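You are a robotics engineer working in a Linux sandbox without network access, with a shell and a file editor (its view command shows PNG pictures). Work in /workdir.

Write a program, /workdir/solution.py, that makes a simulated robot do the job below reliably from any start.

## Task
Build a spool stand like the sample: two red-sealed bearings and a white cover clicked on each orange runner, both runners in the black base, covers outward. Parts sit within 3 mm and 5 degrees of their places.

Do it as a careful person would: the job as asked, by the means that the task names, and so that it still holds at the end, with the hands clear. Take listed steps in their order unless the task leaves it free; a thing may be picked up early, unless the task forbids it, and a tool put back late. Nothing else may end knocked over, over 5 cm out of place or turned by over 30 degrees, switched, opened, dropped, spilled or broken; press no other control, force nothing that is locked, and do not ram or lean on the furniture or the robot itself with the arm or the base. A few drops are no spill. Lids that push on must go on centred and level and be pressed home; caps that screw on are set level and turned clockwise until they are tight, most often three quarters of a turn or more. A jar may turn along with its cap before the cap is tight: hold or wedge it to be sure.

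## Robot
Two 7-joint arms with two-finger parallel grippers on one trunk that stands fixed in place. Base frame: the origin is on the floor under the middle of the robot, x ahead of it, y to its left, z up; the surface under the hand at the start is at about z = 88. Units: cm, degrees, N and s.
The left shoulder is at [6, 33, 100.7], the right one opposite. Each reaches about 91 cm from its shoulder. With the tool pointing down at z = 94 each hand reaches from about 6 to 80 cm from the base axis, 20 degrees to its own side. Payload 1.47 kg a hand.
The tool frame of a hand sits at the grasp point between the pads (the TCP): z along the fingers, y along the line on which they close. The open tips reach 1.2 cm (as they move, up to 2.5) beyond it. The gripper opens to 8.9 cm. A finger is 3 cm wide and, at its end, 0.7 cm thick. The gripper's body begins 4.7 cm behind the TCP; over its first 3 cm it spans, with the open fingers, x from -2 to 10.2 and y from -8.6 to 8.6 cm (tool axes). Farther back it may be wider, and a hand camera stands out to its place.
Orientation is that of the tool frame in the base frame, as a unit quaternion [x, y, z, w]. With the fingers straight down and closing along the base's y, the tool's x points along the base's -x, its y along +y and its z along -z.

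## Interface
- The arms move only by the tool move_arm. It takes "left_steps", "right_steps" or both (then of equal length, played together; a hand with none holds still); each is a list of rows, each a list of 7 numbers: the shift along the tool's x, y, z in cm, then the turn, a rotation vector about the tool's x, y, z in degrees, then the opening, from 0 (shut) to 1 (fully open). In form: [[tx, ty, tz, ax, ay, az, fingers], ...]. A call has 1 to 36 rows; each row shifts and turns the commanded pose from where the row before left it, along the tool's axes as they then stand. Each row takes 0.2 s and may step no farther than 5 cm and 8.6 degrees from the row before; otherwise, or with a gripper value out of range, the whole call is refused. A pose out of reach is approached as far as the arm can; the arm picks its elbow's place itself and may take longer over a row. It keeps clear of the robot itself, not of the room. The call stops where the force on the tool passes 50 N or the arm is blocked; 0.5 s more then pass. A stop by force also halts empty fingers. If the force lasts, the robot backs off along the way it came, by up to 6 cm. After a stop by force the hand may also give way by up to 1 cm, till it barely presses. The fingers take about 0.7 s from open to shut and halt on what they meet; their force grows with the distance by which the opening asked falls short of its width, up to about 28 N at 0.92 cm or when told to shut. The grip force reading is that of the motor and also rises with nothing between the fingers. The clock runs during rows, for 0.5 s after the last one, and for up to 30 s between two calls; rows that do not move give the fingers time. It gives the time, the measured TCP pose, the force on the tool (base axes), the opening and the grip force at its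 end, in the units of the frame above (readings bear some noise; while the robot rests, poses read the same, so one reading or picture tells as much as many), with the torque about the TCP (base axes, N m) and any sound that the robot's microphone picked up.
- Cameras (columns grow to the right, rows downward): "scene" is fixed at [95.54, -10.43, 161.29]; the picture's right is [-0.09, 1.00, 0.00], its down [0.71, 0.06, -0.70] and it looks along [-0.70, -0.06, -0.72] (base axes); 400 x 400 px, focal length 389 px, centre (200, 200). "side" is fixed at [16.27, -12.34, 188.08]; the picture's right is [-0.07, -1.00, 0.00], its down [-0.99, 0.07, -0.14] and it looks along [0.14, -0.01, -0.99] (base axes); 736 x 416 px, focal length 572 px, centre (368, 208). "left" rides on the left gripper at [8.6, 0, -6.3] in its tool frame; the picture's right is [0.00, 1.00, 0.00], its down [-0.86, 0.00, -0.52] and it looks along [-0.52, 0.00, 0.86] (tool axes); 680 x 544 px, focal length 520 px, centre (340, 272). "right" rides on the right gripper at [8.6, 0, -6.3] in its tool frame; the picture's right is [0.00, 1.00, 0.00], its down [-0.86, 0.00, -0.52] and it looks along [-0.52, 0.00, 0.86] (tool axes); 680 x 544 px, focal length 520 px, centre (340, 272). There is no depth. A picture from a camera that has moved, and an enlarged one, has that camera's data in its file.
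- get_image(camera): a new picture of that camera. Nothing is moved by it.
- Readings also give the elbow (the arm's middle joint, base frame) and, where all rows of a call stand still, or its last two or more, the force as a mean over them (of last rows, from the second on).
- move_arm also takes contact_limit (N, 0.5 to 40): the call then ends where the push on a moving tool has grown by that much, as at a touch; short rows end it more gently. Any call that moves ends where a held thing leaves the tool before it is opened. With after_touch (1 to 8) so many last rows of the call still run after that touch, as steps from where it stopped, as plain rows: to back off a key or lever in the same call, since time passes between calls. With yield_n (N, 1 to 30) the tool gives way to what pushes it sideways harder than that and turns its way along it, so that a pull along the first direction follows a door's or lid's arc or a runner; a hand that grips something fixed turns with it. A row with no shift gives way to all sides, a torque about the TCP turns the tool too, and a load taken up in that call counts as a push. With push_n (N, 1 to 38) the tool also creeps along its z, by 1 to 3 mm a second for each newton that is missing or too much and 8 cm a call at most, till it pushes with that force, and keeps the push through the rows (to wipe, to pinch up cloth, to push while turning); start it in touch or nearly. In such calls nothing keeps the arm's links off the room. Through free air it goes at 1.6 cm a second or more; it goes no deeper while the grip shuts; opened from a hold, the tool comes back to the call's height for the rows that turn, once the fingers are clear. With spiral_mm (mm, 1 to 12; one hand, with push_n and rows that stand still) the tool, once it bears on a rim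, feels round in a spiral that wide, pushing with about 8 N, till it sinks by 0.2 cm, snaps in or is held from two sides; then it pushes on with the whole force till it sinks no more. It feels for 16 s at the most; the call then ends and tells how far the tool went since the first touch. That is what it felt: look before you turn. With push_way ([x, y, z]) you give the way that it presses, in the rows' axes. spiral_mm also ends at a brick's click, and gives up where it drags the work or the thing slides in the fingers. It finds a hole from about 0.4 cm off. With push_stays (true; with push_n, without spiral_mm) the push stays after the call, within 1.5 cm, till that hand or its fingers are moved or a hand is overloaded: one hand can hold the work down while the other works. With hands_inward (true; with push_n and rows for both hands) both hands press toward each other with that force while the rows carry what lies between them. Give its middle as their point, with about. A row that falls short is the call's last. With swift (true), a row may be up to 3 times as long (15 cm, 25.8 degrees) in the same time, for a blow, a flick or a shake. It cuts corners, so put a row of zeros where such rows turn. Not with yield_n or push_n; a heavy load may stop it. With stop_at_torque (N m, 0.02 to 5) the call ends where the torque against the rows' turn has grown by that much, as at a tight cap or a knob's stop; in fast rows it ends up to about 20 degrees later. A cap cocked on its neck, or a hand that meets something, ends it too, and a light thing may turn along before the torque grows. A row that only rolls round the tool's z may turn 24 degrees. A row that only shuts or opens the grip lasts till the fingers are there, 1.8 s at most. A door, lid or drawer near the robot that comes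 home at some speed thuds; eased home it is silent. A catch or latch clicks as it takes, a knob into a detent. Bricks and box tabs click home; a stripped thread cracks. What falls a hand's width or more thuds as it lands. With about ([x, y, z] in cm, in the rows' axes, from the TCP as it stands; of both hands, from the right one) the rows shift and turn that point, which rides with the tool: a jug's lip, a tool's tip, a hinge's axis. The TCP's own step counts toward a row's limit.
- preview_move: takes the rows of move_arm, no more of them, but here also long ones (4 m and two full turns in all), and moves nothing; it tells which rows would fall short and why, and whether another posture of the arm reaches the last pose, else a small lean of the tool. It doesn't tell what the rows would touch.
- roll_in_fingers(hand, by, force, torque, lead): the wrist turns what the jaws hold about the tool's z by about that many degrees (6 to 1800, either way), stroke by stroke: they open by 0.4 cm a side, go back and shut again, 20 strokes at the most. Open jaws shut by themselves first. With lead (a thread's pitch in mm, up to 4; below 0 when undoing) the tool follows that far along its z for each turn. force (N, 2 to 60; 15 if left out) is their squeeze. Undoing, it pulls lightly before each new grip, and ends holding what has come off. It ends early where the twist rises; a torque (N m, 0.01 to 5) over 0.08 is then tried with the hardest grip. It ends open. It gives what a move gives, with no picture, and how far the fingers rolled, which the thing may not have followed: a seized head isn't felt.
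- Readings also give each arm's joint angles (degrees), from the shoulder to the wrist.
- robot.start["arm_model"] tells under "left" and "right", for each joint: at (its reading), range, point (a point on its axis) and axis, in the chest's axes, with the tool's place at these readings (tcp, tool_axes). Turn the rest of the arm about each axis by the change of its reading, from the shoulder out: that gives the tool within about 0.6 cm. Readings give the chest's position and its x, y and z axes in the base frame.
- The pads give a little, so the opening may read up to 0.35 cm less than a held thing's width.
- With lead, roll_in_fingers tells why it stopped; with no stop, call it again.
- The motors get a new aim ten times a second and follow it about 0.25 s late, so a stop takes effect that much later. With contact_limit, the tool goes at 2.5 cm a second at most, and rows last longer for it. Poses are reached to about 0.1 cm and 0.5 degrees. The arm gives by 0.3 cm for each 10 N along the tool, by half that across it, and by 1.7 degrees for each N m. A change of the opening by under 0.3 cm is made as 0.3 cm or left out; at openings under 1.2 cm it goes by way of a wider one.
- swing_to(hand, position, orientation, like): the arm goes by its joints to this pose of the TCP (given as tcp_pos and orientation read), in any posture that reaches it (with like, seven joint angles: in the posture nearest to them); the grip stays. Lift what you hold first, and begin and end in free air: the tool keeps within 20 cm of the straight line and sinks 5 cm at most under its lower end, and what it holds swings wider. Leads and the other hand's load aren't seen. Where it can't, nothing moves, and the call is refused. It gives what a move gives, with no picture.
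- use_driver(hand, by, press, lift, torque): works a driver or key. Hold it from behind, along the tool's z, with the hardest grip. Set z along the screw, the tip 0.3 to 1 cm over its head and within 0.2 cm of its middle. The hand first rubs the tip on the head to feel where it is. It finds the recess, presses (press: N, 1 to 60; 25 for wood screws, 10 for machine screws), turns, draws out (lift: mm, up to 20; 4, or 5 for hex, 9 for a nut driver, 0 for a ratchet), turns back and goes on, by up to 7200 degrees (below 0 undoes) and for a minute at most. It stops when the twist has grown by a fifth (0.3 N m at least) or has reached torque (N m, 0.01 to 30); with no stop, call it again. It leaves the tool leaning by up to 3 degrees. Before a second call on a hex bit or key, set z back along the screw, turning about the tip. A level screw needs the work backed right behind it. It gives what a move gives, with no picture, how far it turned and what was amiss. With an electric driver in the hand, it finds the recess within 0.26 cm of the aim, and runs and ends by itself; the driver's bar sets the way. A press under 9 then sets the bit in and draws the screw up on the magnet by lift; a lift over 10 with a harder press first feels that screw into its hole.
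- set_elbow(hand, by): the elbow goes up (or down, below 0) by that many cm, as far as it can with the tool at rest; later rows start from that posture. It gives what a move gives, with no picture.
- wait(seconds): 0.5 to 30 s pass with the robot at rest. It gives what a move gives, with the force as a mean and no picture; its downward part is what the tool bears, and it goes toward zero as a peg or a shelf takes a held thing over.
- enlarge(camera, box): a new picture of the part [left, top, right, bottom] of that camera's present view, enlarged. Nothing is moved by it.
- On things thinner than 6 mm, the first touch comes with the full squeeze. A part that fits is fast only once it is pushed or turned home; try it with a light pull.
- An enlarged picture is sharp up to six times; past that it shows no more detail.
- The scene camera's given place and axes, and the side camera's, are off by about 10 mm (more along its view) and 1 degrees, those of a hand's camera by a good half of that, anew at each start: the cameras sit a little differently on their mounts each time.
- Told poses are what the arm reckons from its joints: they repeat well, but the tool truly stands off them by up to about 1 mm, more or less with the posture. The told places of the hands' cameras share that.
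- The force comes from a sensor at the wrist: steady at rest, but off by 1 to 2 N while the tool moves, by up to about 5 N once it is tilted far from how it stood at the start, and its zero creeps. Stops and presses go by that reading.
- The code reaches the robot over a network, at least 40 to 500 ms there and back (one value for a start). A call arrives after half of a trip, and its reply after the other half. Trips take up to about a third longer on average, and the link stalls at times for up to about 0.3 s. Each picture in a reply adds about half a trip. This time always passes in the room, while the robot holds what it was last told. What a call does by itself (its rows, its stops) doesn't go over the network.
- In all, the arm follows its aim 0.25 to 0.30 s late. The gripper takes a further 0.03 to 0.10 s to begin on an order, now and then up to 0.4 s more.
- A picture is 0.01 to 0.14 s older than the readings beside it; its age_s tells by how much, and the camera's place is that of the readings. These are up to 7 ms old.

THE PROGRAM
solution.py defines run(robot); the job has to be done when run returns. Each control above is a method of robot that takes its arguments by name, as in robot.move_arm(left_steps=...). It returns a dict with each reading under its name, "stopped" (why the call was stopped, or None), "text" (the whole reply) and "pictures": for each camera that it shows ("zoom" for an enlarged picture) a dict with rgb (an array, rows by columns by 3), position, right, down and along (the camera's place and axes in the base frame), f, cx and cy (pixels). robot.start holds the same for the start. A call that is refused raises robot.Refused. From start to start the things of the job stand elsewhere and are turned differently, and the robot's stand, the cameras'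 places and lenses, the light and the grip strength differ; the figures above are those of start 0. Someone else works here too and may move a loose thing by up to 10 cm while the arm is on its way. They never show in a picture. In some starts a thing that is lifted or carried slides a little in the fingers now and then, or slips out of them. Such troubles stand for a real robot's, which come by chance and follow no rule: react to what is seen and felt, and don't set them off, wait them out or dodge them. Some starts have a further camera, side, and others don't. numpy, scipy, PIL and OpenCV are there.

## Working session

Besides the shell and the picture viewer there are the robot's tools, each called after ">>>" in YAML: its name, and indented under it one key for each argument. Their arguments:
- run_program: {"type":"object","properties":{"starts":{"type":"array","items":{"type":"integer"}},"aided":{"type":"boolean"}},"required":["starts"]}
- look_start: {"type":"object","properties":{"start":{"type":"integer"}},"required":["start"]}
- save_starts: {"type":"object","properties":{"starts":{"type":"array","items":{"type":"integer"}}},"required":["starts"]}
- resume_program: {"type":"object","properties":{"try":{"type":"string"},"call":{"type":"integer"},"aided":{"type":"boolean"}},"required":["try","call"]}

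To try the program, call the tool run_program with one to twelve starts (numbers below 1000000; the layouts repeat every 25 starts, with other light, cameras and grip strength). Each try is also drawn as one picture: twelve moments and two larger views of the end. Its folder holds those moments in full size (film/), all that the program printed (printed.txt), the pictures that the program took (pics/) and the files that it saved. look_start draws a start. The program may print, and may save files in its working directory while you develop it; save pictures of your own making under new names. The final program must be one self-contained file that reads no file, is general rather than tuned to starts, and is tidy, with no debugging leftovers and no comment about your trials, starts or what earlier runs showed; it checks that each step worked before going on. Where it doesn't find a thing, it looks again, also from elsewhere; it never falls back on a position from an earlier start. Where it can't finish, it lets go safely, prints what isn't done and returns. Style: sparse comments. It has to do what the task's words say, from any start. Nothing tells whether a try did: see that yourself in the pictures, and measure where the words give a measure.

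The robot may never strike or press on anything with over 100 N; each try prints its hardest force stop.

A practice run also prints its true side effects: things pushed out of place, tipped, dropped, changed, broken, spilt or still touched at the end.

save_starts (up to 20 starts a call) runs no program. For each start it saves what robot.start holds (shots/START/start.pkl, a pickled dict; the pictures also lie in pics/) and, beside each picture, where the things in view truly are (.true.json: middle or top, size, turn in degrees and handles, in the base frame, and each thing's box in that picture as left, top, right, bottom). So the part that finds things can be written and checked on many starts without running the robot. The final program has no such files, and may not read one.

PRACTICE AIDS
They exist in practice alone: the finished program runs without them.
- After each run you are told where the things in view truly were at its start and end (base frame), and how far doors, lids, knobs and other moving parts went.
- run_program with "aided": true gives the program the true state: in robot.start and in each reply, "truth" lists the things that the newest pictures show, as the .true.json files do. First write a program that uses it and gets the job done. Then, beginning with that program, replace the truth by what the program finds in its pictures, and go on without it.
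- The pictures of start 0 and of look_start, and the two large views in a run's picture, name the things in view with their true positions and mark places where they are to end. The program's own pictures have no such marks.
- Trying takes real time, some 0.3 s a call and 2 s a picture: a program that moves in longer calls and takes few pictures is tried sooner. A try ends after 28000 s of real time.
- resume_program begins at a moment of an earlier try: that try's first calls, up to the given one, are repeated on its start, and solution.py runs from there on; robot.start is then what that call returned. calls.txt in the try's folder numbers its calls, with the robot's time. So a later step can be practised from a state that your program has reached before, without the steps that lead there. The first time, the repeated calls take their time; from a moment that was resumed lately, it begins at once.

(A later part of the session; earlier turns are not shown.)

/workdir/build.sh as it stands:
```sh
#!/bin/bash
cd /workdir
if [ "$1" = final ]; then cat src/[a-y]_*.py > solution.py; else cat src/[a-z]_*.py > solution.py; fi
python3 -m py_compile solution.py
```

```bash
cd /workdir; cat src/e_job.py
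```

```text
# ---------------------------------------------------------------- the job

NEEDED = {'runner': 2, 'cover': 2, 'bearing': 4, 'base': 1}
CAMERA = np.array([8.6, 0.0, -6.3])
CAMERA_LEAN = 31.0
CRUISE = 16.0
IN_HAND = (0.5, 0.1, 0.3, 1, 6, 1)
UNCALIBRATED = (3, 3, 1, 1, 1, 30)
BLOCKED = 10.0


class Workshop:
    """Looking, travelling, picking up and putting down."""

    def __init__(self, robot):
        self.link = Link(robot)
        self.arms = [Arm(self.link, side) for side in ('left', 'right')]
        self.parts, self.floor, self.reserved = [], Floorplan(), []
        self.surveys = [(arm, robot.start['pictures'][arm.side], arm.fingers) for arm in self.arms]

    def other(self, arm):
        return self.arms[arm is self.arms[0]]

    def all(self, kind):
        return [part for part in self.parts if part.kind == kind]

    def relief(self, *without, extra=()):
        return Relief(self.floor, [p.shape.at(p.pose) for p in self.parts if p not in without] + list(extra))

    # -- travelling

    def parking(self, arm):
        return shift(30, arm.chain.shoulder[1] + 2 * arm.sign, TABLE + 26) @ turn(z=180) @ DOWN

    def park(self, arm):
        if norm((self.parking(arm) - arm.aim)[:3, 3]) > 2:
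            self.travel(arm, self.parking(arm), alone=False)

    def travel(self, arm, goal, alone=True, settle=0):
        """Up, across and down to the goal, no higher than what stands in the way demands."""
        if alone:
            self.park(self.other(arm))
        first, last = self.route(arm, goal, (6, 8, 10, 13, CRUISE))
        if arm.better_posture(self.legs(arm, first, last, goal)) is not None:
            first, last = self.route(arm, goal, (13, CRUISE))
        if norm(first - arm.aim) > 0.2:
            arm.move(first)
        joints = arm.better_posture(self.legs(arm, first, last, goal))
        if joints is not None:
            arm.swing(first, joints)
        if norm(last - goal) < 0.7:
            return arm.move(goal, settle=settle)
        arm.move(last)
        arm.approach(goal, settle=settle)

    def route(self, arm, goal, heights):
        """The two ends of the lowest free crossing."""
        if self.floor.edge is None:
            return arm.aim, goal
        relief = self.relief(arm.load)
        carried = apply(arm.hold, arm.load.shape.points) if arm.load else np.zeros((0, 3))
        for height in heights:
            first, last = (self.lifted(arm, pose, TABLE + height) for pose in (arm.aim, goal))
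            if relief.passable(arm.way_to(last, 2, first), arm.opening, carried):
                break
        return first, last

    def legs(self, arm, first, last, goal):
        """The way to the goal, and on down to the work that usually follows."""
        work = raised(goal, -min(goal[2, 3] - TABLE - 3, 9) * (goal[2, 3] < TABLE + CRUISE))
        return arm.way_to(last, 4, first) + straight_way(last, work, 4)[1:]

    def lifted(self, arm, pose, height):
        """The pose at no less than this height, drawn in where the arm would not reach it."""
        pose = raised(pose, max(height - pose[2, 3], 0))
        inward = (arm.chain.shoulder - pose[:3, 3])[:2]
        while not arm.reaches(pose, 0.8) and norm((arm.chain.shoulder - pose[:3, 3])[:2]) > 20:
            pose = shift(*(0.5 * inward / norm(inward))) @ pose
        return pose

    def effort(self, arm, tool, opening, relief, approach=4.0):
        """The cost of working at this pose: strain of the arm and nearness to other things."""
        above = tool @ shift(z=-approach)
        if not (arm.reaches(tool) and arm.reaches(above)):
            return np.inf
        crowding = max(relief.crowding(tool, opening), relief.crowding(above, opening))
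        return crowding + arm.chain.strain(tool) + arm.wariness(tool)

    # -- looking

    def view(self, arm, box=None, of_load=False):
        if box is None:
            picture = self.link('get_image', camera=arm.side)['pictures'][arm.side]
        else:
            picture = self.link('enlarge', camera=arm.side, box=box)['pictures']['zoom']
        blockers = arm.fingers + self.other(arm).fingers
        if arm.load and not of_load:
            blockers += arm.load.shape.at(arm.pose @ arm.hold).plain()
        view = View(picture, arm.correction, blockers, arm.wood)
        arm.wood = view.wood
        return view

    def overhead(self, x, y, lean=0):
        """The hand's pose that has its camera high over this place, looking down."""
        return shift(x, y, TABLE + 42) @ turn(y=-lean - CAMERA_LEAN) @ turn(z=180) @ DOWN @ shift(*-CAMERA)

    def survey(self, arm, places):
        for x, y, lean in places:
            self.travel(arm, self.lifted(arm, self.overhead(x, y, lean), 0), settle=2)
            self.surveys.append((arm, self.view(arm).picture, arm.fingers))

    def take_stock(self, freedom):
        """Finds the parts, and the room between them, in the survey pictures."""
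        self.floor, sightings = Floorplan(), []
        for arm, picture, fingers in self.surveys:
            view = View(picture, arm.correction, fingers)
            fits = detect_loose(view, arm.table, freedom)
            self.floor.carve(view, [fit for _, fit in fits], arm.table)
            sightings += [(fit.score * np.sqrt(fit.count), Part(kind, self.resting(fit.pose))) for kind, fit in fits]
        self.parts = []
        for _, part in sorted(sightings, key=lambda sighting: -sighting[0]):
            fresh = all(norm(part.centre - known.centre) > 2.1 for known in self.parts)
            if fresh and len(self.all(part.kind)) < NEEDED[part.kind]:
                self.parts.append(part)
        return len(self.parts) == sum(NEEDED.values())

    def resting(self, pose):
        return shift(*pose[:2, 3], TABLE) @ turn(z=heading(pose[:3, 0]))

    def explore(self):
        self.take_stock(UNCALIBRATED)
        edge, self.floor.edge = self.floor.edge or 35.0, None
        self.park(self.arms[0])
        for arm, y in zip(self.arms[::-1], (-25, 10)):
            self.survey(arm, [(max(edge + 11, 36), y, 0), (min(edge + 26, 70), y, 0)])
        if not self.take_stock(UNCALIBRATED):
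            for arm, ys in zip(self.arms, ((24, -2), (-12, -34))):
                self.survey(arm, [(self.floor.edge + 18, y, lean) for y in ys for lean in (-10, 15)])
            self.take_stock(UNCALIBRATED)
        for arm in self.arms:
            self.calibrate(arm)
        if not self.take_stock(ON_TABLE):
            raise Trouble('not all parts were found')

    def feel_table(self, arm, near):
        relief = self.relief()
        spots = [near[:2] + step for step in itertools.product(range(-15, 16, 3), repeat=2)]
        tools = [(0.1 * norm(spot - near[:2]) + max(5 - relief.room(spot), 0),
                  shift(*spot, TABLE + tip_reach(1.5)) @ turn(z=heading(spot - arm.chain.shoulder[:2]) + 180) @ DOWN)
                 for spot in spots]
        tool, _ = cheapest((cost, lambda tool=tool: self.effort(arm, tool, 1.5, relief), tool) for cost, tool in tools)
        arm.set_opening(1.5)
        self.travel(arm, raised(tool, 1.2))
        if arm.move(raised(tool, -1.2), pace=0.1, touch=3)['stopped']:
            arm.table = arm.pose[2, 3] - tip_reach(arm.opening) + 0.03 * arm.read('wrist_force')[2]
        arm.back_off(4)
        arm.set_opening(FULL_OPENING)

    def calibrate(self, arm):
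        """Works out how the hand's camera sits on its mount, by circling a part."""
        middle = np.array([self.floor.edge + 12, 12 * arm.sign - 4])
        targets = sorted(self.all('runner') + self.all('cover'), key=lambda part: norm(part.centre[:2] - middle))
        self.feel_table(arm, middle)
        for target in targets[:3]:
            outward, views = heading(target.centre - arm.chain.shoulder), []
            for yaw, height, offset in ((-125, 13, (2, 2)), (-60, 16, (1, -3)), (0, 11.5, (2, 0)),
                                        (60, 13, (4, 2)), (125, 16, (3, -2))):
                tool = shift(*target.centre[:2], TABLE + height) @ turn(z=outward + 180 + yaw) @ DOWN
                self.travel(arm, self.lifted(arm, tool @ shift(*-np.array(offset)), 0), settle=3)
                views.append(self.view(arm))
            if self.solve_camera(arm, views):
                return
        raise Trouble(f'the {arm.side} camera could not be calibrated')

    def solve_camera(self, arm, views):
        for freedom in (UNCALIBRATED, (1, 1, 0.2, 0.2, 0.2, 10)):
            groups = []
            for view in views:
                view.pose = view.told @ arm.correction
                for _, fit in detect_loose(view, arm.table, freedom):
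                    group = next((g for g in groups if norm((g[0].pose - fit.pose)[:2, 3]) < 2.1), None)
                    groups.append([fit]) if group is None else group.append(fit)
            groups = [group for group in groups if len(group) > 1]
            if max(map(len, groups), default=0) < 4:
                return False
            arm.correction, miss = camera_correction(groups, arm.table)
        return miss < 1.8

    def neighbours(self, part, load):
        return [other for other in self.parts
                if other not in (part, load) and not other.lost and norm(other.centre - part.centre) < 45]

    def look_pose(self, arm, tool, part):
        """A pose, turned like `tool`, from which the part is seen past the fingers and what they hold."""
        relief, shape = self.relief(arm.load), part.shape
        hand = finger_shape(arm.opening)
        if arm.load:
            hand += arm.load.shape.at(arm.hold)
        near = [other.shape.at(other.pose) for other in self.neighbours(part, arm.load)
                if norm(other.centre - part.centre) < 10]
        wide = arm.load is not None and arm.load.kind != 'bearing'
        aside = (8.5 if part.kind == 'base' else 7.0) if wide else 0
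        depth = 13.0 if part.kind == 'base' else 7.5 if part.kind == 'bearing' and not arm.load else 11.0
        ahead = -1.5 if wide else 1.2
        centred = frame(tool[:3, :3], part.centre)

        def rest(pose):
            camera = Camera(arm.lens, pose @ arm.mount, sum(near, hand.at(pose)))
            over_edge = max(self.floor.edge + 5 - pose[0, 3], 0) * (arm.load is not None)
            return (self.effort(arm, pose, arm.opening, relief, 0) + over_edge / 2
                    + 10 * (1 - camera.share_seen(shape, part.pose)))

        options = [(abs(x) / 2 + (z - depth) / 3 + abs(abs(y) - aside) / 2, centred @ shift(-ahead - x, -y, -z))
                   for x in (0, -2, 2, 4) for y in ((-aside, aside) if wide else (0, -3, 3))
                   for z in (depth, depth + 3)]
        pose, _ = cheapest((first, functools.partial(rest, pose), pose) for first, pose in options)
        return self.lifted(arm, options[0][1], 0) if pose is None else pose

    def sight(self, arm, view, part):
        """Updates the part's pose from the picture; False if it is not in it."""
        freedom, others = ANYHOW if part.fallen else ON_TABLE, self.neighbours(part, arm.load)
        fits = []
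        if not part.lost:
            near = [other.shape.at(other.pose).plain() for other in others if norm(other.centre - part.centre) < 10]
            fits = [best_fit(view.behind(near), part.shape, [part.pose], part.limited(freedom), search=part.search)]
        if not (fits and fits[0].convincing(0.5)):
            known = [other.shape.at(other.pose) for other in others if set(other.colours) & set(part.colours)]
            fits = [fit for rest in part.rests for fit in detect(view, part, arm.table, freedom, rest, known)
                    if self.may_be(part, fit.pose, others)]
        if fits:
            part.pose, part.lost = max(fits, key=lambda fit: fit.score).pose, False
        return bool(fits)

    def may_be(self, part, pose, others):
        """Rules out the sample, and other parts of the same kind."""
        centre = apply(pose, SHAPES[part.kind].centre)
        twins = [other.centre for other in others if other.kind == part.kind]
        twins += [apply(other.pose @ SEATS[seat], SHAPES[part.kind].centre)
                  for other in others for seat, item in other.mounted.items() if item.kind == part.kind]
        return self.floor.height(centre) < 3 and all(norm(centre - twin) > 1.5 for twin in twins)

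    def inspect(self, arm, tool, part):
        """Measures the part from close by; returns the picture, or None if the part had moved."""
        before = part.pose
        self.travel(arm, self.look_pose(arm, tool, part), settle=2)
        view = self.view(arm)
        if not self.sight(arm, view, part):
            part.lost = True
            self.search(arm, part)
            return None
        if part.fallen and not part.askew:
            part.settle(arm.table)
            self.sight(arm, view, part)
        moved = inv(before) @ part.pose
        return view if norm(moved[:3, 3]) < 1.5 and (part.kind == 'bearing' or norm(rotvec(moved)) < 10) else None

    def search(self, arm, part):
        x, y = part.centre[:2]
        for dx, dy, lean in ((0, 0, 0), (-6, 10, 0), (6, -10, 0), (-8, 0, 20), (8, 14, 0), (-10, -14, 0)):
            place = np.clip(x + dx, 34, self.floor.edge + 32), np.clip(y + dy, -32, 32)
            self.travel(arm, self.lifted(arm, raised(self.overhead(*place, lean), -6), 0), settle=2)
            if self.sight(arm, self.view(arm), part):
                return
        part.fallen = True
        raise Trouble(f'a {part.kind} cannot be found')

    def measure_hold(self, arm):
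        """Measures where the held part sits in the fingers."""
        part = arm.load
        small = part.kind == 'bearing'
        view = self.view(arm, [215, 330, 465, 530] if small else None, of_load=True)
        tool = arm.pose
        guess = tool @ arm.hold
        freedom = part.limited(IN_HAND)
        fit = best_fit(view, part.shape, [guess], freedom, tool[:3, :3], 0.15 if small else 0.4)
        if fit.score < 0.7:
            guesses = [tool @ shift(x, 0, z) @ arm.hold for x in (-0.8, -0.4, 0, 0.4, 0.8) for z in (0, 0.4)]
            wider = best_fit(view, part.shape, guesses, 2 * freedom, tool[:3, :3], 0.25 if small else 0.8)
            fit = max(fit, wider, key=Fit.merit)
        if fit.score < 0.45:
            raise Trouble(f'the {part.kind} cannot be made out in the fingers')
        arm.hold, part.pose = inv(tool) @ fit.pose, fit.pose

    # -- picking up and putting down

    def pick(self, arm, part, grip):
        arm.set_opening(max(grip.opening, 0 if part.kind == 'bearing' else 6))
        if not self.inspect(arm, part.pose @ grip.tool, part):
            raise Trouble(f'a {part.kind} has moved')
        arm.set_opening(grip.opening)
        tool = part.pose @ grip.tool
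        arm.move(tool @ shift(z=-5))
        arm.approach(tool, settle=1)
        arm.take(part, inv(grip.tool), grip.width)
        arm.move(self.lifted(arm, arm.aim, arm.aim[2, 3] + 2.5), pace=1.2)

    def put_down(self, arm, pose, measured=True):
        part = arm.load
        self.travel(arm, raised(pose, 2.5) @ inv(arm.hold), settle=2)
        if measured:
            self.measure_hold(arm)
            arm.move(raised(pose, 1.2) @ inv(arm.hold))
        arm.move(raised(pose, -0.4) @ inv(arm.hold), pace=0.2, touch=3)
        arm.release()
        part.pose, part.fallen = pose, False
        arm.back_off(4)

    def put_aside(self, arm):
        """Lays what the hand holds on the nearest free spot."""
        part = arm.load
        roll = min((0, 180, 50, -50), key=lambda roll: (turn(x=roll) @ inv(arm.hold))[2, 2])
        lying = turn(z=heading(part.pose[:3, 0])) @ turn(x=roll)
        part.pose = shift(*part.centre[:2], arm.table - apply(lying, part.shape.points)[:, 2].min()) @ lying
        relief = self.relief(part, extra=self.reserved)

        def effort(pose):
            return self.effort(arm, pose @ inv(arm.hold), arm.opening + 1, relief)

        options = [(norm((pose - part.pose)[:3, 3]) / 10 + max(self.floor.edge + 10 - pose[0, 3], 0) / 3, pose)
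                   for pose in relief.free_poses(part, 2.5 if roll % 180 else 1.5, range(0, 360, 45))]
        pose, _ = cheapest((cost, lambda pose=pose: effort(pose), pose) for cost, pose in options)
        if pose is None:
            raise Trouble(f'there is no room for the {part.kind}')
        self.put_down(arm, pose, measured=False)
        part.lost = part.fallen = True

    def retreat(self):
        """Takes the hands up and away from whatever they were at."""
        for arm in self.arms:
            with contextlib.suppress(Trouble):
                arm.check_load()
                if arm.pose[2, 3] < TABLE + 6:
                    arm.move(self.lifted(arm, arm.aim, TABLE + 7), pace=1.5)

    def let_go(self, arm):
        """Sets down what the hand still holds, on a free spot if possible, and parks."""
        with contextlib.suppress(Trouble):
            if arm.load:
                self.put_aside(arm)
        with contextlib.suppress(Trouble):
            if arm.load:
                arm.move(raised(arm.aim, TABLE - arm.aim[2, 3]), pace=0.4, touch=3)
                arm.release()
                arm.back_off(6)
        with contextlib.suppress(Trouble):
            self.park(arm)

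    def takes(self, arm, part, leans=(0,)):
        """The grips with which this hand can take the part, each with its cost, best first."""
        relief = self.relief(part)
        costed = [(grip.cost + self.effort(arm, part.pose @ grip.tool, grip.opening, relief), grip)
                  for grip in grips_for(part, leans)]
        return sorted((take for take in costed if take[0] < BLOCKED), key=lambda take: take[0])

    def any_takes(self, part):
        """Like `takes`, for both hands, leaning the hand as far as is needed to reach the part."""
        found = []
        for arm in self.arms:
            for lean in (0, 12, 22, 32, 42):
                takes = self.takes(arm, part, {lean, -lean})
                found += [(cost, arm, grip) for cost, grip in takes[:4]]
                if takes:
                    break
        return found

    def best_move(self, part, takes, near, suits, enough=np.inf):
        """The best free pose to carry the part to: within reach of the arms in `near`, and as it `suits`."""
        relief = self.relief(part, extra=self.reserved)
        lying = inv(part.pose)

        def estimate(pose):
            centre = apply(pose, SHAPES[part.kind].centre)
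            stretch = sum(max(norm((centre - arm.chain.shoulder)[:2]) - 61, 0) for arm in near)
            to_edge = max(self.floor.edge + 9 - centre[0], 0)
            return norm(centre - part.centre) / 25 + abs(heading((pose @ lying)[:3, 0])) / 250 + stretch / 4 + to_edge / 8

        def carry(pose):
            return min(((cost + self.effort(arm, pose @ grip.tool, grip.opening, relief), arm, grip)
                        for cost, arm, grip in takes), key=lambda way: way[0])

        def rest(pose):
            cost = suits(pose, relief)
            return cost if cost == np.inf else cost + carry(pose)[0]

        yaws = range(0, 360, 90 if part.kind == 'bearing' else 30)
        pose, cost = cheapest(((estimate(pose), lambda pose=pose: rest(pose), pose)
                               for pose in relief.free_poses(part, 1.5, yaws)), enough) if takes else (None, np.inf)
        return None if pose is None or carry(pose)[0] > BLOCKED + 2 else (*carry(pose)[1:], pose)

    def relocate(self, part, near, suits, enough=np.inf):
        move = self.best_move(part, self.any_takes(part), near, suits, enough)
        if move:
            arm, grip, pose = move
            self.pick(arm, part, grip)
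            self.put_down(arm, pose)
        return bool(move)

    def drag(self, arm, part, goal):
        """Slides a part that is too far off to grip by pressing on it with the shut fingers."""
        relief = self.relief(part)
        top = apply(part.pose, SHAPES[part.kind].centre * (1, 1, 2))
        outward = heading(top - arm.chain.shoulder)
        leaning = [shift(*top) @ turn(z=outward + 180) @ DOWN @ turn(y=lean) @ shift(1.5, 0, -tip_reach(0))
                   for lean in range(15, 56, 5)]
        tool = next((tool for tool in leaning if self.effort(arm, tool, 0.0, relief) < BLOCKED), None)
        if tool is None:
            raise Trouble(f'the {part.kind} is out of reach')
        arm.set_opening(0)
        local = inv(part.pose) @ tool
        if not self.inspect(arm, tool, part):
            raise Trouble(f'the {part.kind} has moved')
        tool = part.pose @ local
        self.travel(arm, raised(tool, 1.5))
        arm.move(raised(tool, -0.5), pace=0.15, touch=3)
        way = (goal - part.pose)[:2, 3]
        arm.move(shift(*way, -0.25) @ arm.aim, pace=0.6)
        arm.move(raised(arm.aim, 4))
        part.pose = shift(*way) @ part.pose
        self.search(arm, part)
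```

```bash
cd /workdir; cat src/f_build.py
```

```text
ENGAGEMENT = {'bearing': PEG_TOP - BEARING_SEAT, 'cover': PEG_TOP - COVER_SEAT, 'runner': TONGUE}
SEATS_FOR = {'bearing': ('axle 1', 'axle 2'), 'cover': ('cover',), 'runner': ('slot 1', 'slot 2'), 'base': ()}
NUDGES = ((0, 0), (0, 0), (0.09, 0), (-0.09, 0), (0, 0.09), (0, -0.09))
SEATED = (0.15, 0.15, 0.15, 1.5, 1.5, 1.5)
EXTRA_CARRY = 3.0
PATIENCE = 30


def seat_tools(seat):
    """Poses of the hand, in the runner's frame, that bring a bearing or the cover to its seat."""
    if seat == 'cover':
        height = COVER_SEAT + FINGER_GAP + tip_reach(WIDTH)
        return [shift(0, WIDTH / 2, height) @ turn(z=flip) @ DOWN for flip in (0, 180)]
    above, side = raised(SEATS[seat], FINGER_GAP + tip_reach(2 * BEARING_RADIUS)), np.sign(SEATS[seat][0, 3])
    return [above @ turn(z=side * slant + flip) @ DOWN for slant in (22, 40) for flip in (0, 180)]


def empty_seats(holder):
    seats = SEATS_FOR['runner'] if holder.kind == 'base' else SEATS_FOR['bearing'] + SEATS_FOR['cover']
    return [seat for seat in seats if seat not in holder.mounted]


def joints_made(part):
    return part.fastened + sum(1 + joints_made(item) for item in part.mounted.values())


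class Builder(Workshop):
    """The steps of the assembly."""

    @property
    def base(self):
        return self.all('base')[0]

    @property
    def taker(self):
        """The hand that sets the runners into the base."""
        return self.nearest_arm(self.base)

    def nearest_arm(self, part):
        return min(self.arms, key=lambda arm: norm(part.centre - arm.chain.shoulder))

    # -- where the work is done

    def seat_effort(self, arm, pose, seat, relief):
        opening = 4.8 if seat == 'cover' else 3.2
        return min(self.effort(arm, pose @ tool, opening, relief) for tool in seat_tools(seat))

    def place_runner(self, runner):
        """Carries a runner to a better spot if that saves trouble later."""
        giver, ends = self.other(self.taker), end_grips(runner)
        stock = {kind: sorted(self.all(kind), key=lambda part: norm(part.centre - runner.centre))
                 for kind in ('bearing', 'cover')}
        hands = {'cover': self.arms}
        for seat in empty_seats(runner):
            item = stock['cover' if seat == 'cover' else 'bearing'].pop(0)
            hands[seat] = [arm for arm in self.arms if self.takes(arm, item)] or self.arms

        def suits(pose, relief):
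            cost = min(EXTRA_CARRY, *(self.effort(giver, pose @ grip.tool, grip.opening, relief) for grip in ends))
            for seat, able in hands.items():
                cost += min(self.seat_effort(arm, pose, seat, relief) + EXTRA_CARRY * (arm not in able)
                            for arm in self.arms)
            return cost

        staying = suits(runner.pose, self.relief(runner))
        if self.reserved and Relief(self.floor, self.reserved).room(apply(runner.pose, runner.shape.points)).min() < 0.5:
            staying += 2 * EXTRA_CARRY
        worth_it = staying > (BLOCKED + EXTRA_CARRY if runner.mounted else EXTRA_CARRY)
        return worth_it and self.relocate(runner, self.arms, suits, staying - 1.0)

    def base_effort(self, pose, relief):
        return max(min(self.effort(self.taker, pose @ SEATS[slot] @ edge_grip(0, flip), 3.4, relief) for flip in (0, 180))
                   for slot in empty_seats(self.base))

    def base_lanes(self):
        """Poses within reach to which the base could be slid, each with the shape that it would sweep."""
        base, shoulder = self.base, self.taker.chain.shoulder
        for swerve in (0, -20, 20, -40, 40):
            step = apply(turn(z=heading(shoulder - base.centre) + swerve), (1, 0, 0))
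            for distance in range(2, 32):
                if norm((base.centre + distance * step - shoulder)[:2]) < 64:
                    goal = shift(*(distance * step)) @ base.pose
                    swept = np.vstack([apply(pose, SHAPES['base'].points) for pose in (base.pose, goal)])
                    yield goal, Shape([('black', swept)])
                    break

    def place_base(self):
        base = self.base
        if self.relocate(base, [self.taker], self.base_effort, BLOCKED):
            return
        relief = self.relief(base)

        def room(lane):
            hull = cv2.convexHull(np.float32(lane[1].points[:, :2]))[:, 0]
            return min(relief.room(along_curve(hull, hull, 0.5)[0]).min(), 1.5)

        goal, _ = max(self.base_lanes(), key=room)
        self.drag(self.taker, base, goal)

    def bring_near(self, arm, items, runner):
        def suits(pose, relief):
            return min(self.effort(arm, pose @ grip.tool, grip.opening, relief) for grip in grips)

        for item in sorted(items, key=lambda item: norm(item.centre - runner.centre)):
            grips = grips_for(item)[::4] if item.kind == 'bearing' else grips_for(item)[:2]
            if self.relocate(item, [arm], suits):
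                return
        raise Trouble(f'no {items[0].kind} can be brought to the runner')

    # -- mounting

    def attach(self, holder, seat, item):
        self.parts.remove(item)
        holder.mounted[seat], item.lost = item, False

    def detach(self, holder, seat):
        item = holder.mounted.pop(seat)
        item.pose = holder.pose @ SEATS[seat]
        item.lost = item.fallen = True
        self.parts.append(item)

    def sits(self, view, holder, seat, item):
        """Whether the picture shows the item on this seat; None where the seat is out of sight."""
        around = Part(holder.kind)
        around.mounted = {name: other for name, other in holder.mounted.items() if name != seat}
        view, place, shape = view.behind([around.shape.at(holder.pose)]), holder.pose @ SEATS[seat], item.shape
        for search in (0.1, 0.25):
            fit = Fit(view, shape, place, item.limited(SEATED), search=search)
            off = inv(place) @ fit.pose
            if fit.score > 0.45 and norm(apply(off, shape.centre) - shape.centre) < 0.3 and norm(rotvec(off)) < 5:
                return True
        return False if view.share_seen(shape, place) > 0.6 else None

    def confirm(self, arm, holder, seat):
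        item = holder.mounted[seat]
        for _ in range(2):
            view = self.inspect(arm, arm.aim, holder)
            if view and self.sits(view, holder, seat, item):
                return
        self.detach(holder, seat)
        raise Trouble(f'a {item.kind} does not sit where it should')

    def aim_at(self, arm, holder, tool):
        """Measures the holder for the hand's pose `tool` in its frame, following it if it has moved."""
        for _ in range(3):
            view = self.inspect(arm, holder.pose @ tool, holder)
            if view:
                break
            if self.effort(arm, holder.pose @ tool, arm.opening + 0.8, self.relief(holder, arm.load)) > BLOCKED:
                raise Trouble(f'the {holder.kind} has moved out of reach')
        else:
            raise Trouble(f'the {holder.kind} cannot be made out')
        for seat, item in list(holder.mounted.items()):
            if item.kind == 'bearing' and self.sits(view, holder, seat, item) is False:
                self.detach(holder, seat)
                raise Trouble('a bearing has left its axle')

    def mount(self, arm, holder, seat, spin=0):
        """Lowers the held part onto its seat, and lets go once it is down."""
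        part, place = arm.load, SEATS[seat] @ turn(z=spin)
        engagement = ENGAGEMENT[part.kind]

        def tool(above, nudge=(0, 0)):
            return raised(holder.pose @ shift(*nudge) @ place, above) @ inv(arm.hold)

        for nudge in NUDGES:
            self.aim_at(arm, holder, place @ inv(arm.hold))
            self.measure_hold(arm)
            self.travel(arm, tool(engagement + 0.9), settle=2)
            self.measure_hold(arm)
            arm.move_exactly(tool(engagement + 0.2, nudge))
            arm.move(tool(-0.5, nudge), pace=0.15, touch=8)
            gap = (arm.pose - tool(0))[2, 3]
            print('  gap', round(gap, 3))
            if -0.3 < gap < engagement - 0.27:
                break
            arm.move(raised(arm.aim, 2.5))
        else:
            arm.fail(tool(0), f'cannot get the {part.kind} onto its seat')
        if part.kind == 'runner' or gap > 0.2:
            arm.move(raised(arm.aim, -1.2), pace=0.15, touch=14)
        arm.release(0.7)
        self.attach(holder, seat, part)
        arm.move(self.lifted(arm, arm.aim, arm.aim[2, 3] + 4.5))
        self.confirm(arm, holder, seat)

    def fit_out(self, runner, seat):
        """Puts a bearing or a cover on the runner, or brings one a step nearer to that."""
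        relief = self.relief(runner)
        efforts = {arm: self.seat_effort(arm, runner.pose, seat, relief) for arm in self.arms}
        items = self.all('cover' if seat == 'cover' else 'bearing')
        options = []
        for arm, item in itertools.product([arm for arm in self.arms if efforts[arm] < BLOCKED], items):
            swap = 0.5 * (norm((self.parking(arm) - arm.aim)[:3, 3]) < 2)
            for cost, grip in self.takes(arm, item)[:4]:
                cost += swap + norm(item.centre - runner.centre) / 30
                if seat == 'cover':
                    cost += self.effort(arm, runner.pose @ SEATS[seat] @ grip.tool, grip.opening, relief)
                else:
                    cost += efforts[arm]
                options.append((cost, arm, item, grip))
        cost, arm, item, grip = min(options, key=lambda option: option[0], default=(np.inf, None, None, None))
        if cost > BLOCKED:
            return self.bring_near(min(self.arms, key=efforts.get), items, runner)
        self.pick(arm, item, grip)
        spin, self.link.snapped = 0, False
        if item.kind == 'bearing':
            tool = min(seat_tools(seat), key=lambda tool: self.effort(arm, runner.pose @ tool, 3.2, self.relief(runner, item)))
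            spin = heading(tool[:3, 0]) - heading(inv(arm.hold)[:3, 0])
        self.mount(arm, runner, seat, spin)

    def click_cover(self, runner):
        """Presses on the cover's rib with the shut fingers until it snaps."""
        relief = self.relief(runner)
        tools = [shift(0, 2.15, THICKNESS + tip_reach(0)) @ turn(z=yaw) @ DOWN for yaw in (0, 180, 90, -90)]
        arm, tool = min(itertools.product(self.arms, tools), key=lambda way: (
            self.effort(way[0], runner.pose @ way[1], 0.0, relief) + norm(runner.pose @ way[1] - way[0].aim) / 20))
        for force in (32, 38, None):
            if self.link.snapped:
                break
            self.aim_at(arm, runner, tool)
            arm.set_opening(0)
            self.travel(arm, raised(runner.pose @ tool, 1.0))
            if arm.move(raised(arm.aim, -1.6), pace=0.15, touch=4)['stopped']:
                arm.press(force)
            arm.move(raised(runner.pose @ tool, 3))
        if not self.link.snapped:
            self.detach(runner, 'cover')
            self.parts[-1].lost = False
            raise Trouble('a cover does not snap on')
        runner.fastened = True
        self.inspect(arm, arm.aim, runner)

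    # -- from hand to hand

    def best_meeting(self, part, arm, grip, edge):
        """A pose of the part in the air, and its cost, for this arm's grip and the other one's grip on the edge.

        The part is rolled so that each hand leans to its own side.
        """
        relief = self.relief(part)
        edge_up = np.array([0, -arm.sign, 1]) / np.sqrt(2)
        face_up = -np.sign(grip.tool[2, 2]) * np.array([0, arm.sign, 1]) / np.sqrt(2)
        rolled = frame(np.column_stack([np.cross(edge_up, face_up), edge_up, face_up]))

        def rest(pose):
            return (self.effort(arm, pose @ grip.tool, grip.opening, relief)
                    + self.effort(self.other(arm), pose @ edge, 4.5, relief))

        options = []
        for x, y in itertools.product(np.arange(max(self.floor.edge + 10, 42), 64, 4), range(-16, 13, 4)):
            for swing in (0, -25, 25, -45, 45):
                cost = abs(swing) / 60 + abs(y + 2) / 20 + abs(x - 52) / 25 + max(7 - relief.room((x, y)), 0) / 5
                pose = shift(x, y, TABLE + 7.5) @ turn(z=swing) @ rolled
                options.append((cost, functools.partial(rest, pose), pose))
        return cheapest(options, BLOCKED, 120)

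    def hand_over(self, giver, taker, meeting, grip, width):
        part = giver.load
        self.measure_hold(giver)
        self.travel(giver, meeting @ inv(giver.hold), settle=2)
        self.measure_hold(giver)
        taker.set_opening(width + 2.0)
        self.travel(taker, part.pose @ grip @ shift(z=-8), alone=False, settle=2)
        try:
            giver.check_load()
            self.measure_hold(giver)
            fit = best_fit(self.view(taker), part.shape, [part.pose], (0.3, 0.3, 0.3, 0.5, 0.5, 0.5), search=0.5)
            tool = (fit.pose if fit.score > 0.5 else part.pose) @ grip
            taker.move(tool @ shift(z=-4.5))
            taker.approach(tool, settle=1)
            taker.take(part, inv(grip), width)
        except Trouble:
            taker.back_off(8)
            raise
        giver.release(1.6)
        giver.back_off(8)
        self.park(giver)
        taker.check_load()
        self.measure_hold(taker)

    def free_ends(self, part, arm):
        """Carries the part to where this hand can take it by either end."""
        ends = end_grips(part)

        def suits(pose, relief):
            efforts = [self.effort(arm, pose @ grip.tool, grip.opening, relief) for grip in ends]
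            return max(min(efforts[0::2]), min(efforts[1::2]), min(efforts[:2]), min(efforts[2:]))

        if not self.relocate(part, [arm], suits):
            raise Trouble(f'the {part.kind} cannot be handed over')

    def stand_up(self, runner):
        """Passes a finished runner to the hand that sets it upright into the base."""
        base, taker = self.base, self.taker
        giver = self.other(taker)
        if self.base_effort(base.pose, self.relief(base)) > 2 * EXTRA_CARRY:
            return self.place_base()
        options = []
        for grip, slot, flip in itertools.product(end_grips(runner), empty_seats(base), (0, 180)):
            edge = edge_grip(-0.7 * np.sign(grip.tool[0, 3]), flip)
            cost = (self.effort(giver, runner.pose @ grip.tool, grip.opening, self.relief(runner))
                    + self.effort(taker, base.pose @ SEATS[slot] @ edge, 3.4, self.relief(runner, base)))
            meeting, more = self.best_meeting(runner, giver, grip, edge) if cost < BLOCKED else (None, 0)
            if meeting is not None:
                options.append((cost + more, grip, slot, edge, meeting))
        if not options:
            return self.free_ends(runner, giver)
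        _, grip, slot, edge, meeting = min(options, key=lambda option: option[0])
        self.pick(giver, runner, grip)
        self.hand_over(giver, taker, meeting, edge, THICKNESS)
        self.mount(taker, base, slot)

    def turn_over(self, part):
        """Passes a part that lies face down to the other hand, and takes it back from its other face."""
        arm, options = self.nearest_arm(part), []
        for grip, back, flip in itertools.product(end_grips(part), end_grips(Part(part.kind, np.eye(4))), (0, 180)):
            edge = edge_grip(-0.7 * np.sign(grip.tool[0, 3]), flip, PLATE)
            cost = self.effort(arm, part.pose @ grip.tool, grip.opening, self.relief(part))
            if cost < BLOCKED and grip.tool[0, 3] * back.tool[0, 3] > 0:
                (there, first), (home, second) = (self.best_meeting(part, arm, way, edge) for way in (grip, back))
                if there is not None and home is not None:
                    options.append((cost + first + second, grip, back, edge, there, home))
        if not options:
            return self.free_ends(part, arm)
        _, grip, back, edge, there, home = min(options, key=lambda option: option[0])
        self.pick(arm, part, grip)
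        self.hand_over(arm, self.other(arm), there, edge, PLATE)
        self.hand_over(self.other(arm), arm, home, back.tool, back.width)
        self.put_aside(arm)

    # -- setbacks

    def find(self, part):
        """Looks for a part that is not where it was: on the seats near by, then on the table."""
        arm = self.nearest_arm(part)
        arm.set_opening(FULL_OPENING)
        tool = turn(z=heading(part.centre - arm.chain.shoulder) + 180) @ DOWN
        for holder in self.all('base' if part.kind == 'runner' else 'runner') if part.fallen else []:
            seats = [seat for seat in SEATS_FOR[part.kind] if seat in empty_seats(holder)
                     and norm((apply(holder.pose @ SEATS[seat], SHAPES[part.kind].centre) - part.centre)[:2]) < 3]
            if seats and not holder.lost:
                self.travel(arm, self.look_pose(arm, tool, holder), settle=2)
                view = self.view(arm)
                for seat in seats:
                    if self.sits(view, holder, seat, part):
                        return self.attach(holder, seat, part)
        try:
            self.search(arm, part)
        except Trouble:
            if part.mounted and not part.fastened:
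                self.detach(part, list(part.mounted)[-1])
            raise
        if part.fallen:
            self.inspect(arm, tool, part)

    def straighten(self, part):
        takes = self.any_takes(part)
        if not takes:
            part.lost = True
            raise Trouble(f'a fallen {part.kind} cannot be gripped')
        _, arm, grip = min(takes, key=lambda take: take[0])
        self.pick(arm, part, grip)
        self.put_aside(arm)

    # -- the whole

    def next_step(self):
        for arm in self.arms:
            if arm.load:
                return self.put_aside(arm)
        for part in reversed(self.parts):
            if part.askew and not part.lost and part.kind != 'bearing':
                return self.straighten(part)
        for part in reversed(self.parts):
            if part.lost:
                return self.find(part)
        for part in self.parts:
            if part.pose[2, 2] < 0 and not part.fastened:
                return self.turn_over(part)
        runners = sorted(self.all('runner'), key=lambda runner: (-len(runner.mounted), runner.centre[0]))
        for runner in runners:
            if not runner.fastened:
                if not self.place_runner(runner):
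                    seats = empty_seats(runner)
                    self.fit_out(runner, seats[0]) if seats else self.click_cover(runner)
                return
        self.reserved = []
        self.stand_up(runners[0])

    def build(self):
        self.explore()
        if self.base_effort(self.base.pose, self.relief(self.base)) == np.inf:
            self.reserved = [swept for _, swept in self.base_lanes()][:1]
        most = idle = 0
        while self.all('runner'):
            try:
                self.next_step()
            except Trouble as trouble:
                print(f'Setback: {trouble}.')
                idle += 2
                self.retreat()
            made = sum(map(joints_made, self.parts))
            most, idle = max(most, made), 0 if made > most else idle + 1
            if idle > PATIENCE:
                raise Trouble('the work no longer gets on')

    def left_undone(self):
        if len(self.parts) + sum(map(joints_made, self.parts)) < sum(NEEDED.values()):
            return 'nothing has been assembled'
        loose = [f'{len(self.all(kind))} {kind}(s) not mounted' for kind in ENGAGEMENT if self.all(kind)]
        return ', '.join(loose + ['a cover not clicked on' for runner in self.all('runner')
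                                  if 'cover' in runner.mounted and not runner.fastened])


def run(robot):
    builder = Builder(robot)
    try:
        builder.build()
    except Trouble as trouble:
        print(f'Not finished, as {trouble}: {builder.left_undone()}.')
    for arm in sorted(builder.arms, key=lambda arm: arm.load is not None):
        builder.let_go(arm)
```

```bash
cd /workdir; cat src/z_dev.py; cat sub.py; cat lg.sh; cat t4.py; cat rp.py
```

```text
# ---- development hooks
import pickle, time, sys, traceback
np.set_printoptions(suppress=True, precision=2, linewidth=200)
_log = open('log.txt', 'w'); _views = []; _fits = []; _print = print
def print(*a):
    _print(*a, file=_log, flush=True)
    if str(a[0]).startswith(('Setback', 'Not', 'Done')): _print(*a)
def _f(T): return f"({T[0,3]:.2f},{T[1,3]:.2f},{T[2,3]:.2f} y{heading(T[:3,0]):.1f} t{angle_between(T[:3,2],UP):.1f})"
def _d(a):
    if isinstance(a, Arm): return a.side[0].upper()
    if isinstance(a, Part): return a.kind + _f(a.pose)
    if isinstance(a, Grip): return f'grip(w{a.width:.2f} lean{a.lean} x{a.tool[0,3]:.1f})'
    if isinstance(a, np.ndarray) and a.shape == (4, 4): return _f(a)
    return a if isinstance(a, str) else ''
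_call = Link.__call__; _n = [0]
def _c(self, control, **k):
    r = _call(self, control, **k); _n[0] += 1
    if control in ('move_arm', 'swing_to', 'set_elbow'):
        for h in ('left', 'right'):
            if h + '_steps' in k or k.get('hand') == h:
                ex = {a: v for a, v in r.items() if not a.startswith(('left', 'right', 'chest', 'stopped')) and a not in ('text', 'pictures', 'truth', 'time')}
                st = r['stopped'] or ''
                st = 'TOUCH' if 'as much as was asked' in st else st[:130]
                T = frame(Rotation.from_quat(r[h+'_orientation']).as_matrix(), r[h+'_tcp_pos']); j = r[h+'_joint angles']
                print(f"      #{_n[0]} {r['time']} {control[:5]} {h[0]} {_f(T)} F{r[h+'_wrist_force']} w{r[h+'_grip_width']} j7={j[6]:.0f} e{r[h+'_elbow'][1]:.0f},{r[h+'_elbow'][2]:.0f}", k.get('contact_limit', k.get('push_n', '')), st, ex or '')
                if not r['stopped'] and any(w in r['text'] for w in ('short', 'commanded')): print('      TEXT', [l[:260] for l in r['text'].split('\n') if 'short' in l or 'commanded' in l or 'reach' in l])
    if 'truth' in r and r['truth'] and control in ('get_image',): _truth[0] = r['truth']
    return r
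_truth = [None]
Link.__call__ = _c
def _wrap(cls, name):
    fn = getattr(cls, name)
    def w(self, *a, **k):
        print('>', name, *[_d(x) for x in a]); out = fn(self, *a, **k)
        if name in ('calibrate',): print('  cam', a[0].correction[:3, 3], rotvec(a[0].correction), 'table', round(a[0].table, 3))
        if name == 'take_stock': print('  edge', self.floor.edge, *[_d(p) for p in self.parts]); cv2.imwrite('floor.png', np.uint8(np.minimum(self.relief().heights * 16, 255))[::-1, ::-1])
        return out
    setattr(cls, name, w)
for _m in 'take_stock calibrate pick put_down drag search mount click_cover find put_aside hand_over place_base stand_up bring_near turn_over straighten free_ends'.split():
    if hasattr(Builder, _m): _wrap(Builder, _m)
_view = Workshop.view
def _v(self, arm, *a, **k):
    v = _view(self, arm, *a, **k); v.n = _n[0]; return v
Workshop.view = _v
_best = best_fit
def best_fit(view, shape, guesses, *a, **k):
    fit = _best(view, shape, guesses, *a, **k); who = sys._getframe(1).f_code.co_name
    if who != 'detect' and hasattr(view, 'n'):
        d = inv(guesses[0]) @ fit.pose
        print(f'    fit#{view.n} {who} {_f(fit.pose)} d{d[:3,3]}{rotvec(d)} s{fit.score:.2f} n{fit.count}')
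        im = cv2.cvtColor(np.asarray(view.picture['rgb'], np.uint8), cv2.COLOR_RGB2BGR)
        for u in view.project(apply(fit.pose, visible_edges(view, shape, fit.pose)[0])): cv2.circle(im, tuple(int(x) for x in np.rint(u)), 1, (255, 0, 0), -1)
        if fit.count:
            for u in fit.targets: cv2.circle(im, tuple(int(x) for x in np.rint(u)), 1, (0, 255, 0), -1)
        cv2.imwrite(f'fit{view.n:04d}.jpg', im, [1, 88])
        _fits.append(dict(n=view.n, who=who, pic={**view.picture, 'rgb': cv2.imencode('.png', np.asarray(view.picture['rgb'], np.uint8))[1]}, pose=view.pose, wood=view.wood, blockers=(view.blockers.solids,), shape=(shape.solids, shape.marks), guesses=guesses, a=a, k=k, out=fit.pose))
    return fit
_sits = Builder.sits
def _s(self, view, holder, seat, item):
    out = _sits(self, view, holder, seat, item); print('    sits', seat, out, *_last); _last.clear(); return out
Builder.sits = _s
_last = []; _init = Fit.__init__
def _i(self, view, shape, guess, *a, **k):
    _init(self, view, shape, guess, *a, **k)
    if sys._getframe(1).f_code.co_name == 'sits':
        d = inv(guess) @ self.pose; _last.append(f's{self.score:.2f} n{self.count} d{apply(d, shape.centre) - shape.centre}{norm(rotvec(d)):.1f}')
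Fit.__init__ = _i
def _judge(truth):
    T = truth['things'] if isinstance(truth, dict) else truth
    by = lambda n: [t for t in T if t['name'] == n]
    if not by('stand base'): return _print('JUDGE no base')
    b = by('stand base')[0]; B = inv(shift(*b['centre'][:2], 88) @ turn(z=b['yaw'])); out = []
    for n, want in (('runner', (0, 2.05, 2.77)), ('runner cover', (0, 3.1, 3.34)), ('red-sealed bearing', (4.215, 2.15, 4.45))):
        out.append([round(float(norm(abs(apply(B, t['centre'])) - want)), 2) for t in by(n)])
    _print('JUDGE', out)
_run = run
def run(robot):
    try:
        _run(robot)
        r = robot.get_image(camera='scene')
        if 'truth' in r: _judge(r['truth'])
    except Exception: print('Not: crash', traceback.format_exc()[-900:])
    finally: pickle.dump(_fits[-60:], open('fits.pkl', 'wb')); _print('calls', _n[0], 'cpu', round(time.process_time()))
def sub(f,a,b,n=1):
    f='/workdir/src/'+[x for x in __import__('os').listdir('/workdir/src') if x.startswith(f)][0]
    s=open(f).read(); assert a in s,(f,a); open(f,'w').write(s.replace(a,b,n))
#!/bin/bash
# lg.sh run pattern before after [occurrence]
f=$(ls -d /workdir/runs/$1*/ | tail -1)log.txt
n=$(grep -n -- "$2" $f | sed -n "${5:-1}p" | cut -d: -f1)
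sed -n "$((n>$3?n-$3:1)),$((n+$4))p" $f | sed 's/move_ //; s/  */ /g; s/; the commanded.*//; s/ F\[[-0-1., ]*\]//' | cut -c1-${W:-160}
from dv import *
import json
data=[]
for s in range(25):
    d=pickle.load(open(f'shots/{s}/start.pkl','rb'))
    for h in('left','right'): data.append((f'{s}{h}',d['pictures'][h],frame(Rotation.from_quat(d[h+'_orientation']).as_matrix(),d[h+'_tcp_pos']),json.load(open(f'shots/{s}/pics/000_{h}.true.json'))['things']))
for f in glob.glob('runs/006*/shots.pkl'):
    for i,s in enumerate(pickle.load(open(f,'rb'))): data.append((f'{f[9:16]} {i}',s['pic'],s['T'][s['h']],s['truth']))
sc={};t0=time.time()
for n,p,T,th in data:
    v=View(p,np.eye(4),finger_shape(8.88).at(T));fm=v.mask(v.blockers)
    tr=[tpose(t) for t in th if t['name'] in KIND]
    for k in SHAPES:
        fs=[f for f in detect(v,Part(k),88,(3,3,1,1,1,30)) if k=="bearing" or f.stands_alone()];used=set()
        for kk,P in tr:
            if kk!=k:continue
            px=v.project(apply(P,SHAPES[k].points));vis=v.inside(px,20).all() and not v.sample(np.uint8(fm),px).any()
            m=[i for i,F in enumerate(fs) if norm((F.pose-P)[:2,3])<2.5 and (k in('bearing','base') or abs(wrap(heading(F.pose[:3,0])-heading(P[:3,0])))<8)]
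            used|=set(m)
            if m: sc.setdefault(k,[]).append(fs[m[0]].score)
            elif vis: print('miss',n,k,px.mean(0))
        for i,F in enumerate(fs):
            if i not in used: print('false',n,k,F.pose[:3,3],round(F.score,2),F.count)
for k,v in sc.items():print(k,len(v),np.percentile(v,[0,5,25,50]))
print((time.time()-t0)/len(data))
from dv import *
def replay(run, n, who=None):
    for r in pickle.load(open(f'runs/{run}/fits.pkl','rb')):
        if r['n']==n and who in (None,r['who']):
            pic=dict(r['pic']); pic['rgb']=cv2.imdecode(pic['rgb'],1)
            v=View(pic,np.eye(4),Shape(r['blockers'][0]),r['wood']); v.pose=r['pose']; v.picture=pic
            return v,Shape(*r['shape']),r
def show(v,fit,box,k=3):
    im=cv2.cvtColor(np.asarray(v.picture['rgb'],np.uint8),cv2.COLOR_RGB2BGR)
    im=cv2.resize(np.uint8(255*(im[box[1]:box[3],box[0]:box[2]]/255.)**0.7),None,fx=k,fy=k,interpolation=cv2.INTER_CUBIC)
    P=lambda u: tuple(int(x) for x in np.rint((u-box[:2]+0.5)*k-0.5))
    for u in v.project(apply(fit.pose,visible_edges(v,fit.shape,fit.pose)[0])): cv2.circle(im,P(u),1,(255,0,0),-1)
    if fit.count:
        for u in fit.targets: cv2.circle(im,P(u),1,(0,255,0),-1)
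    return im
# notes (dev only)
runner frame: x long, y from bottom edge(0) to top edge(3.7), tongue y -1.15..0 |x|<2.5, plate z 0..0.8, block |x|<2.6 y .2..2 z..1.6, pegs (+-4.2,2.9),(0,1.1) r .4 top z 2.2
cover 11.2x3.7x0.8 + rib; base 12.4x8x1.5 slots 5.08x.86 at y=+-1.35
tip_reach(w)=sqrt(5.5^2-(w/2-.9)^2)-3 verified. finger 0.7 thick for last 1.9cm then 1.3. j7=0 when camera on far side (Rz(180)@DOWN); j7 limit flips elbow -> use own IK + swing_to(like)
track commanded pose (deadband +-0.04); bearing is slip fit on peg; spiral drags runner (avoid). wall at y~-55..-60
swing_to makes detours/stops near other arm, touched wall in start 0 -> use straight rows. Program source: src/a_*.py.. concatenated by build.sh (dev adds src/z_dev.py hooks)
build.sh [final] ; dev run writes runs/X/log.txt, fitNNNN.jpg, floor.png, fits.pkl; dv.py = offline import; t4.py detector regression; mont.py out cols scale files
```

```bash
cd /workdir; ./build.sh; cat dv.py; timeout 550 python3 t4.py
```

```text
import pickle,glob,time,sys
exec(''.join(open(f).read() for f in sorted(glob.glob('src/[a-y]_*.py'))))
np.set_printoptions(suppress=True,precision=3,linewidth=200)
KIND={'runner':'runner','runner cover':'cover','stand base':'base','red-sealed bearing':'bearing'}
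def tpose(t):
    k=KIND[t['name']];c=SHAPES[k].centre
    return k,shift(*t['centre'][:2],88)@turn(z=t['yaw'])@shift(-c[0],-c[1])
def draw(rgb,view,items):
    im=cv2.cvtColor(np.asarray(rgb,np.uint8),cv2.COLOR_RGB2BGR)
    for shape,pose in items:
        p,n,c=visible_edges(view,shape,pose)
        for u in view.project(apply(pose,p)): cv2.circle(im,tuple(np.rint(u).astype(int)),1,(0,255,0),-1)
    return im
import json
from PIL import Image
def load(p):
    p=p[:-4] if p.endswith('.png') else p
    j=json.load(open(p+'.json')); j['rgb']=np.array(Image.open(p+'.png').convert('RGB')); return j
CAMT=frame(Rotation.from_matrix(np.column_stack([[0,1,0],[-.856,0,-.517],[-.517,0,.856]])).as_matrix(),(8.6,0,-6.3))
def mkview(p,corr=np.eye(4),opening=8.88):
    pic=load(p); v=View(pic,corr,finger_shape(8).at(shift(z=500))); v.blockers=finger_shape(opening).at(v.told@inv(CAMT)); v.picture=pic; return v
miss 7right runner [499.189 431.94 ]
miss start0/ 10 cover [287.24  242.149]
false start10 10 cover [ 59.65  -22.492  87.837] 0.64 132
runner 116 [0.605 0.848 0.921 0.941]
cover 118 [0.635 0.808 0.913 0.969]
bearing 251 [0.613 1.    1.    1.   ]
base 48 [0.798 0.834 0.904 0.973]
0.5518546228978172
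```

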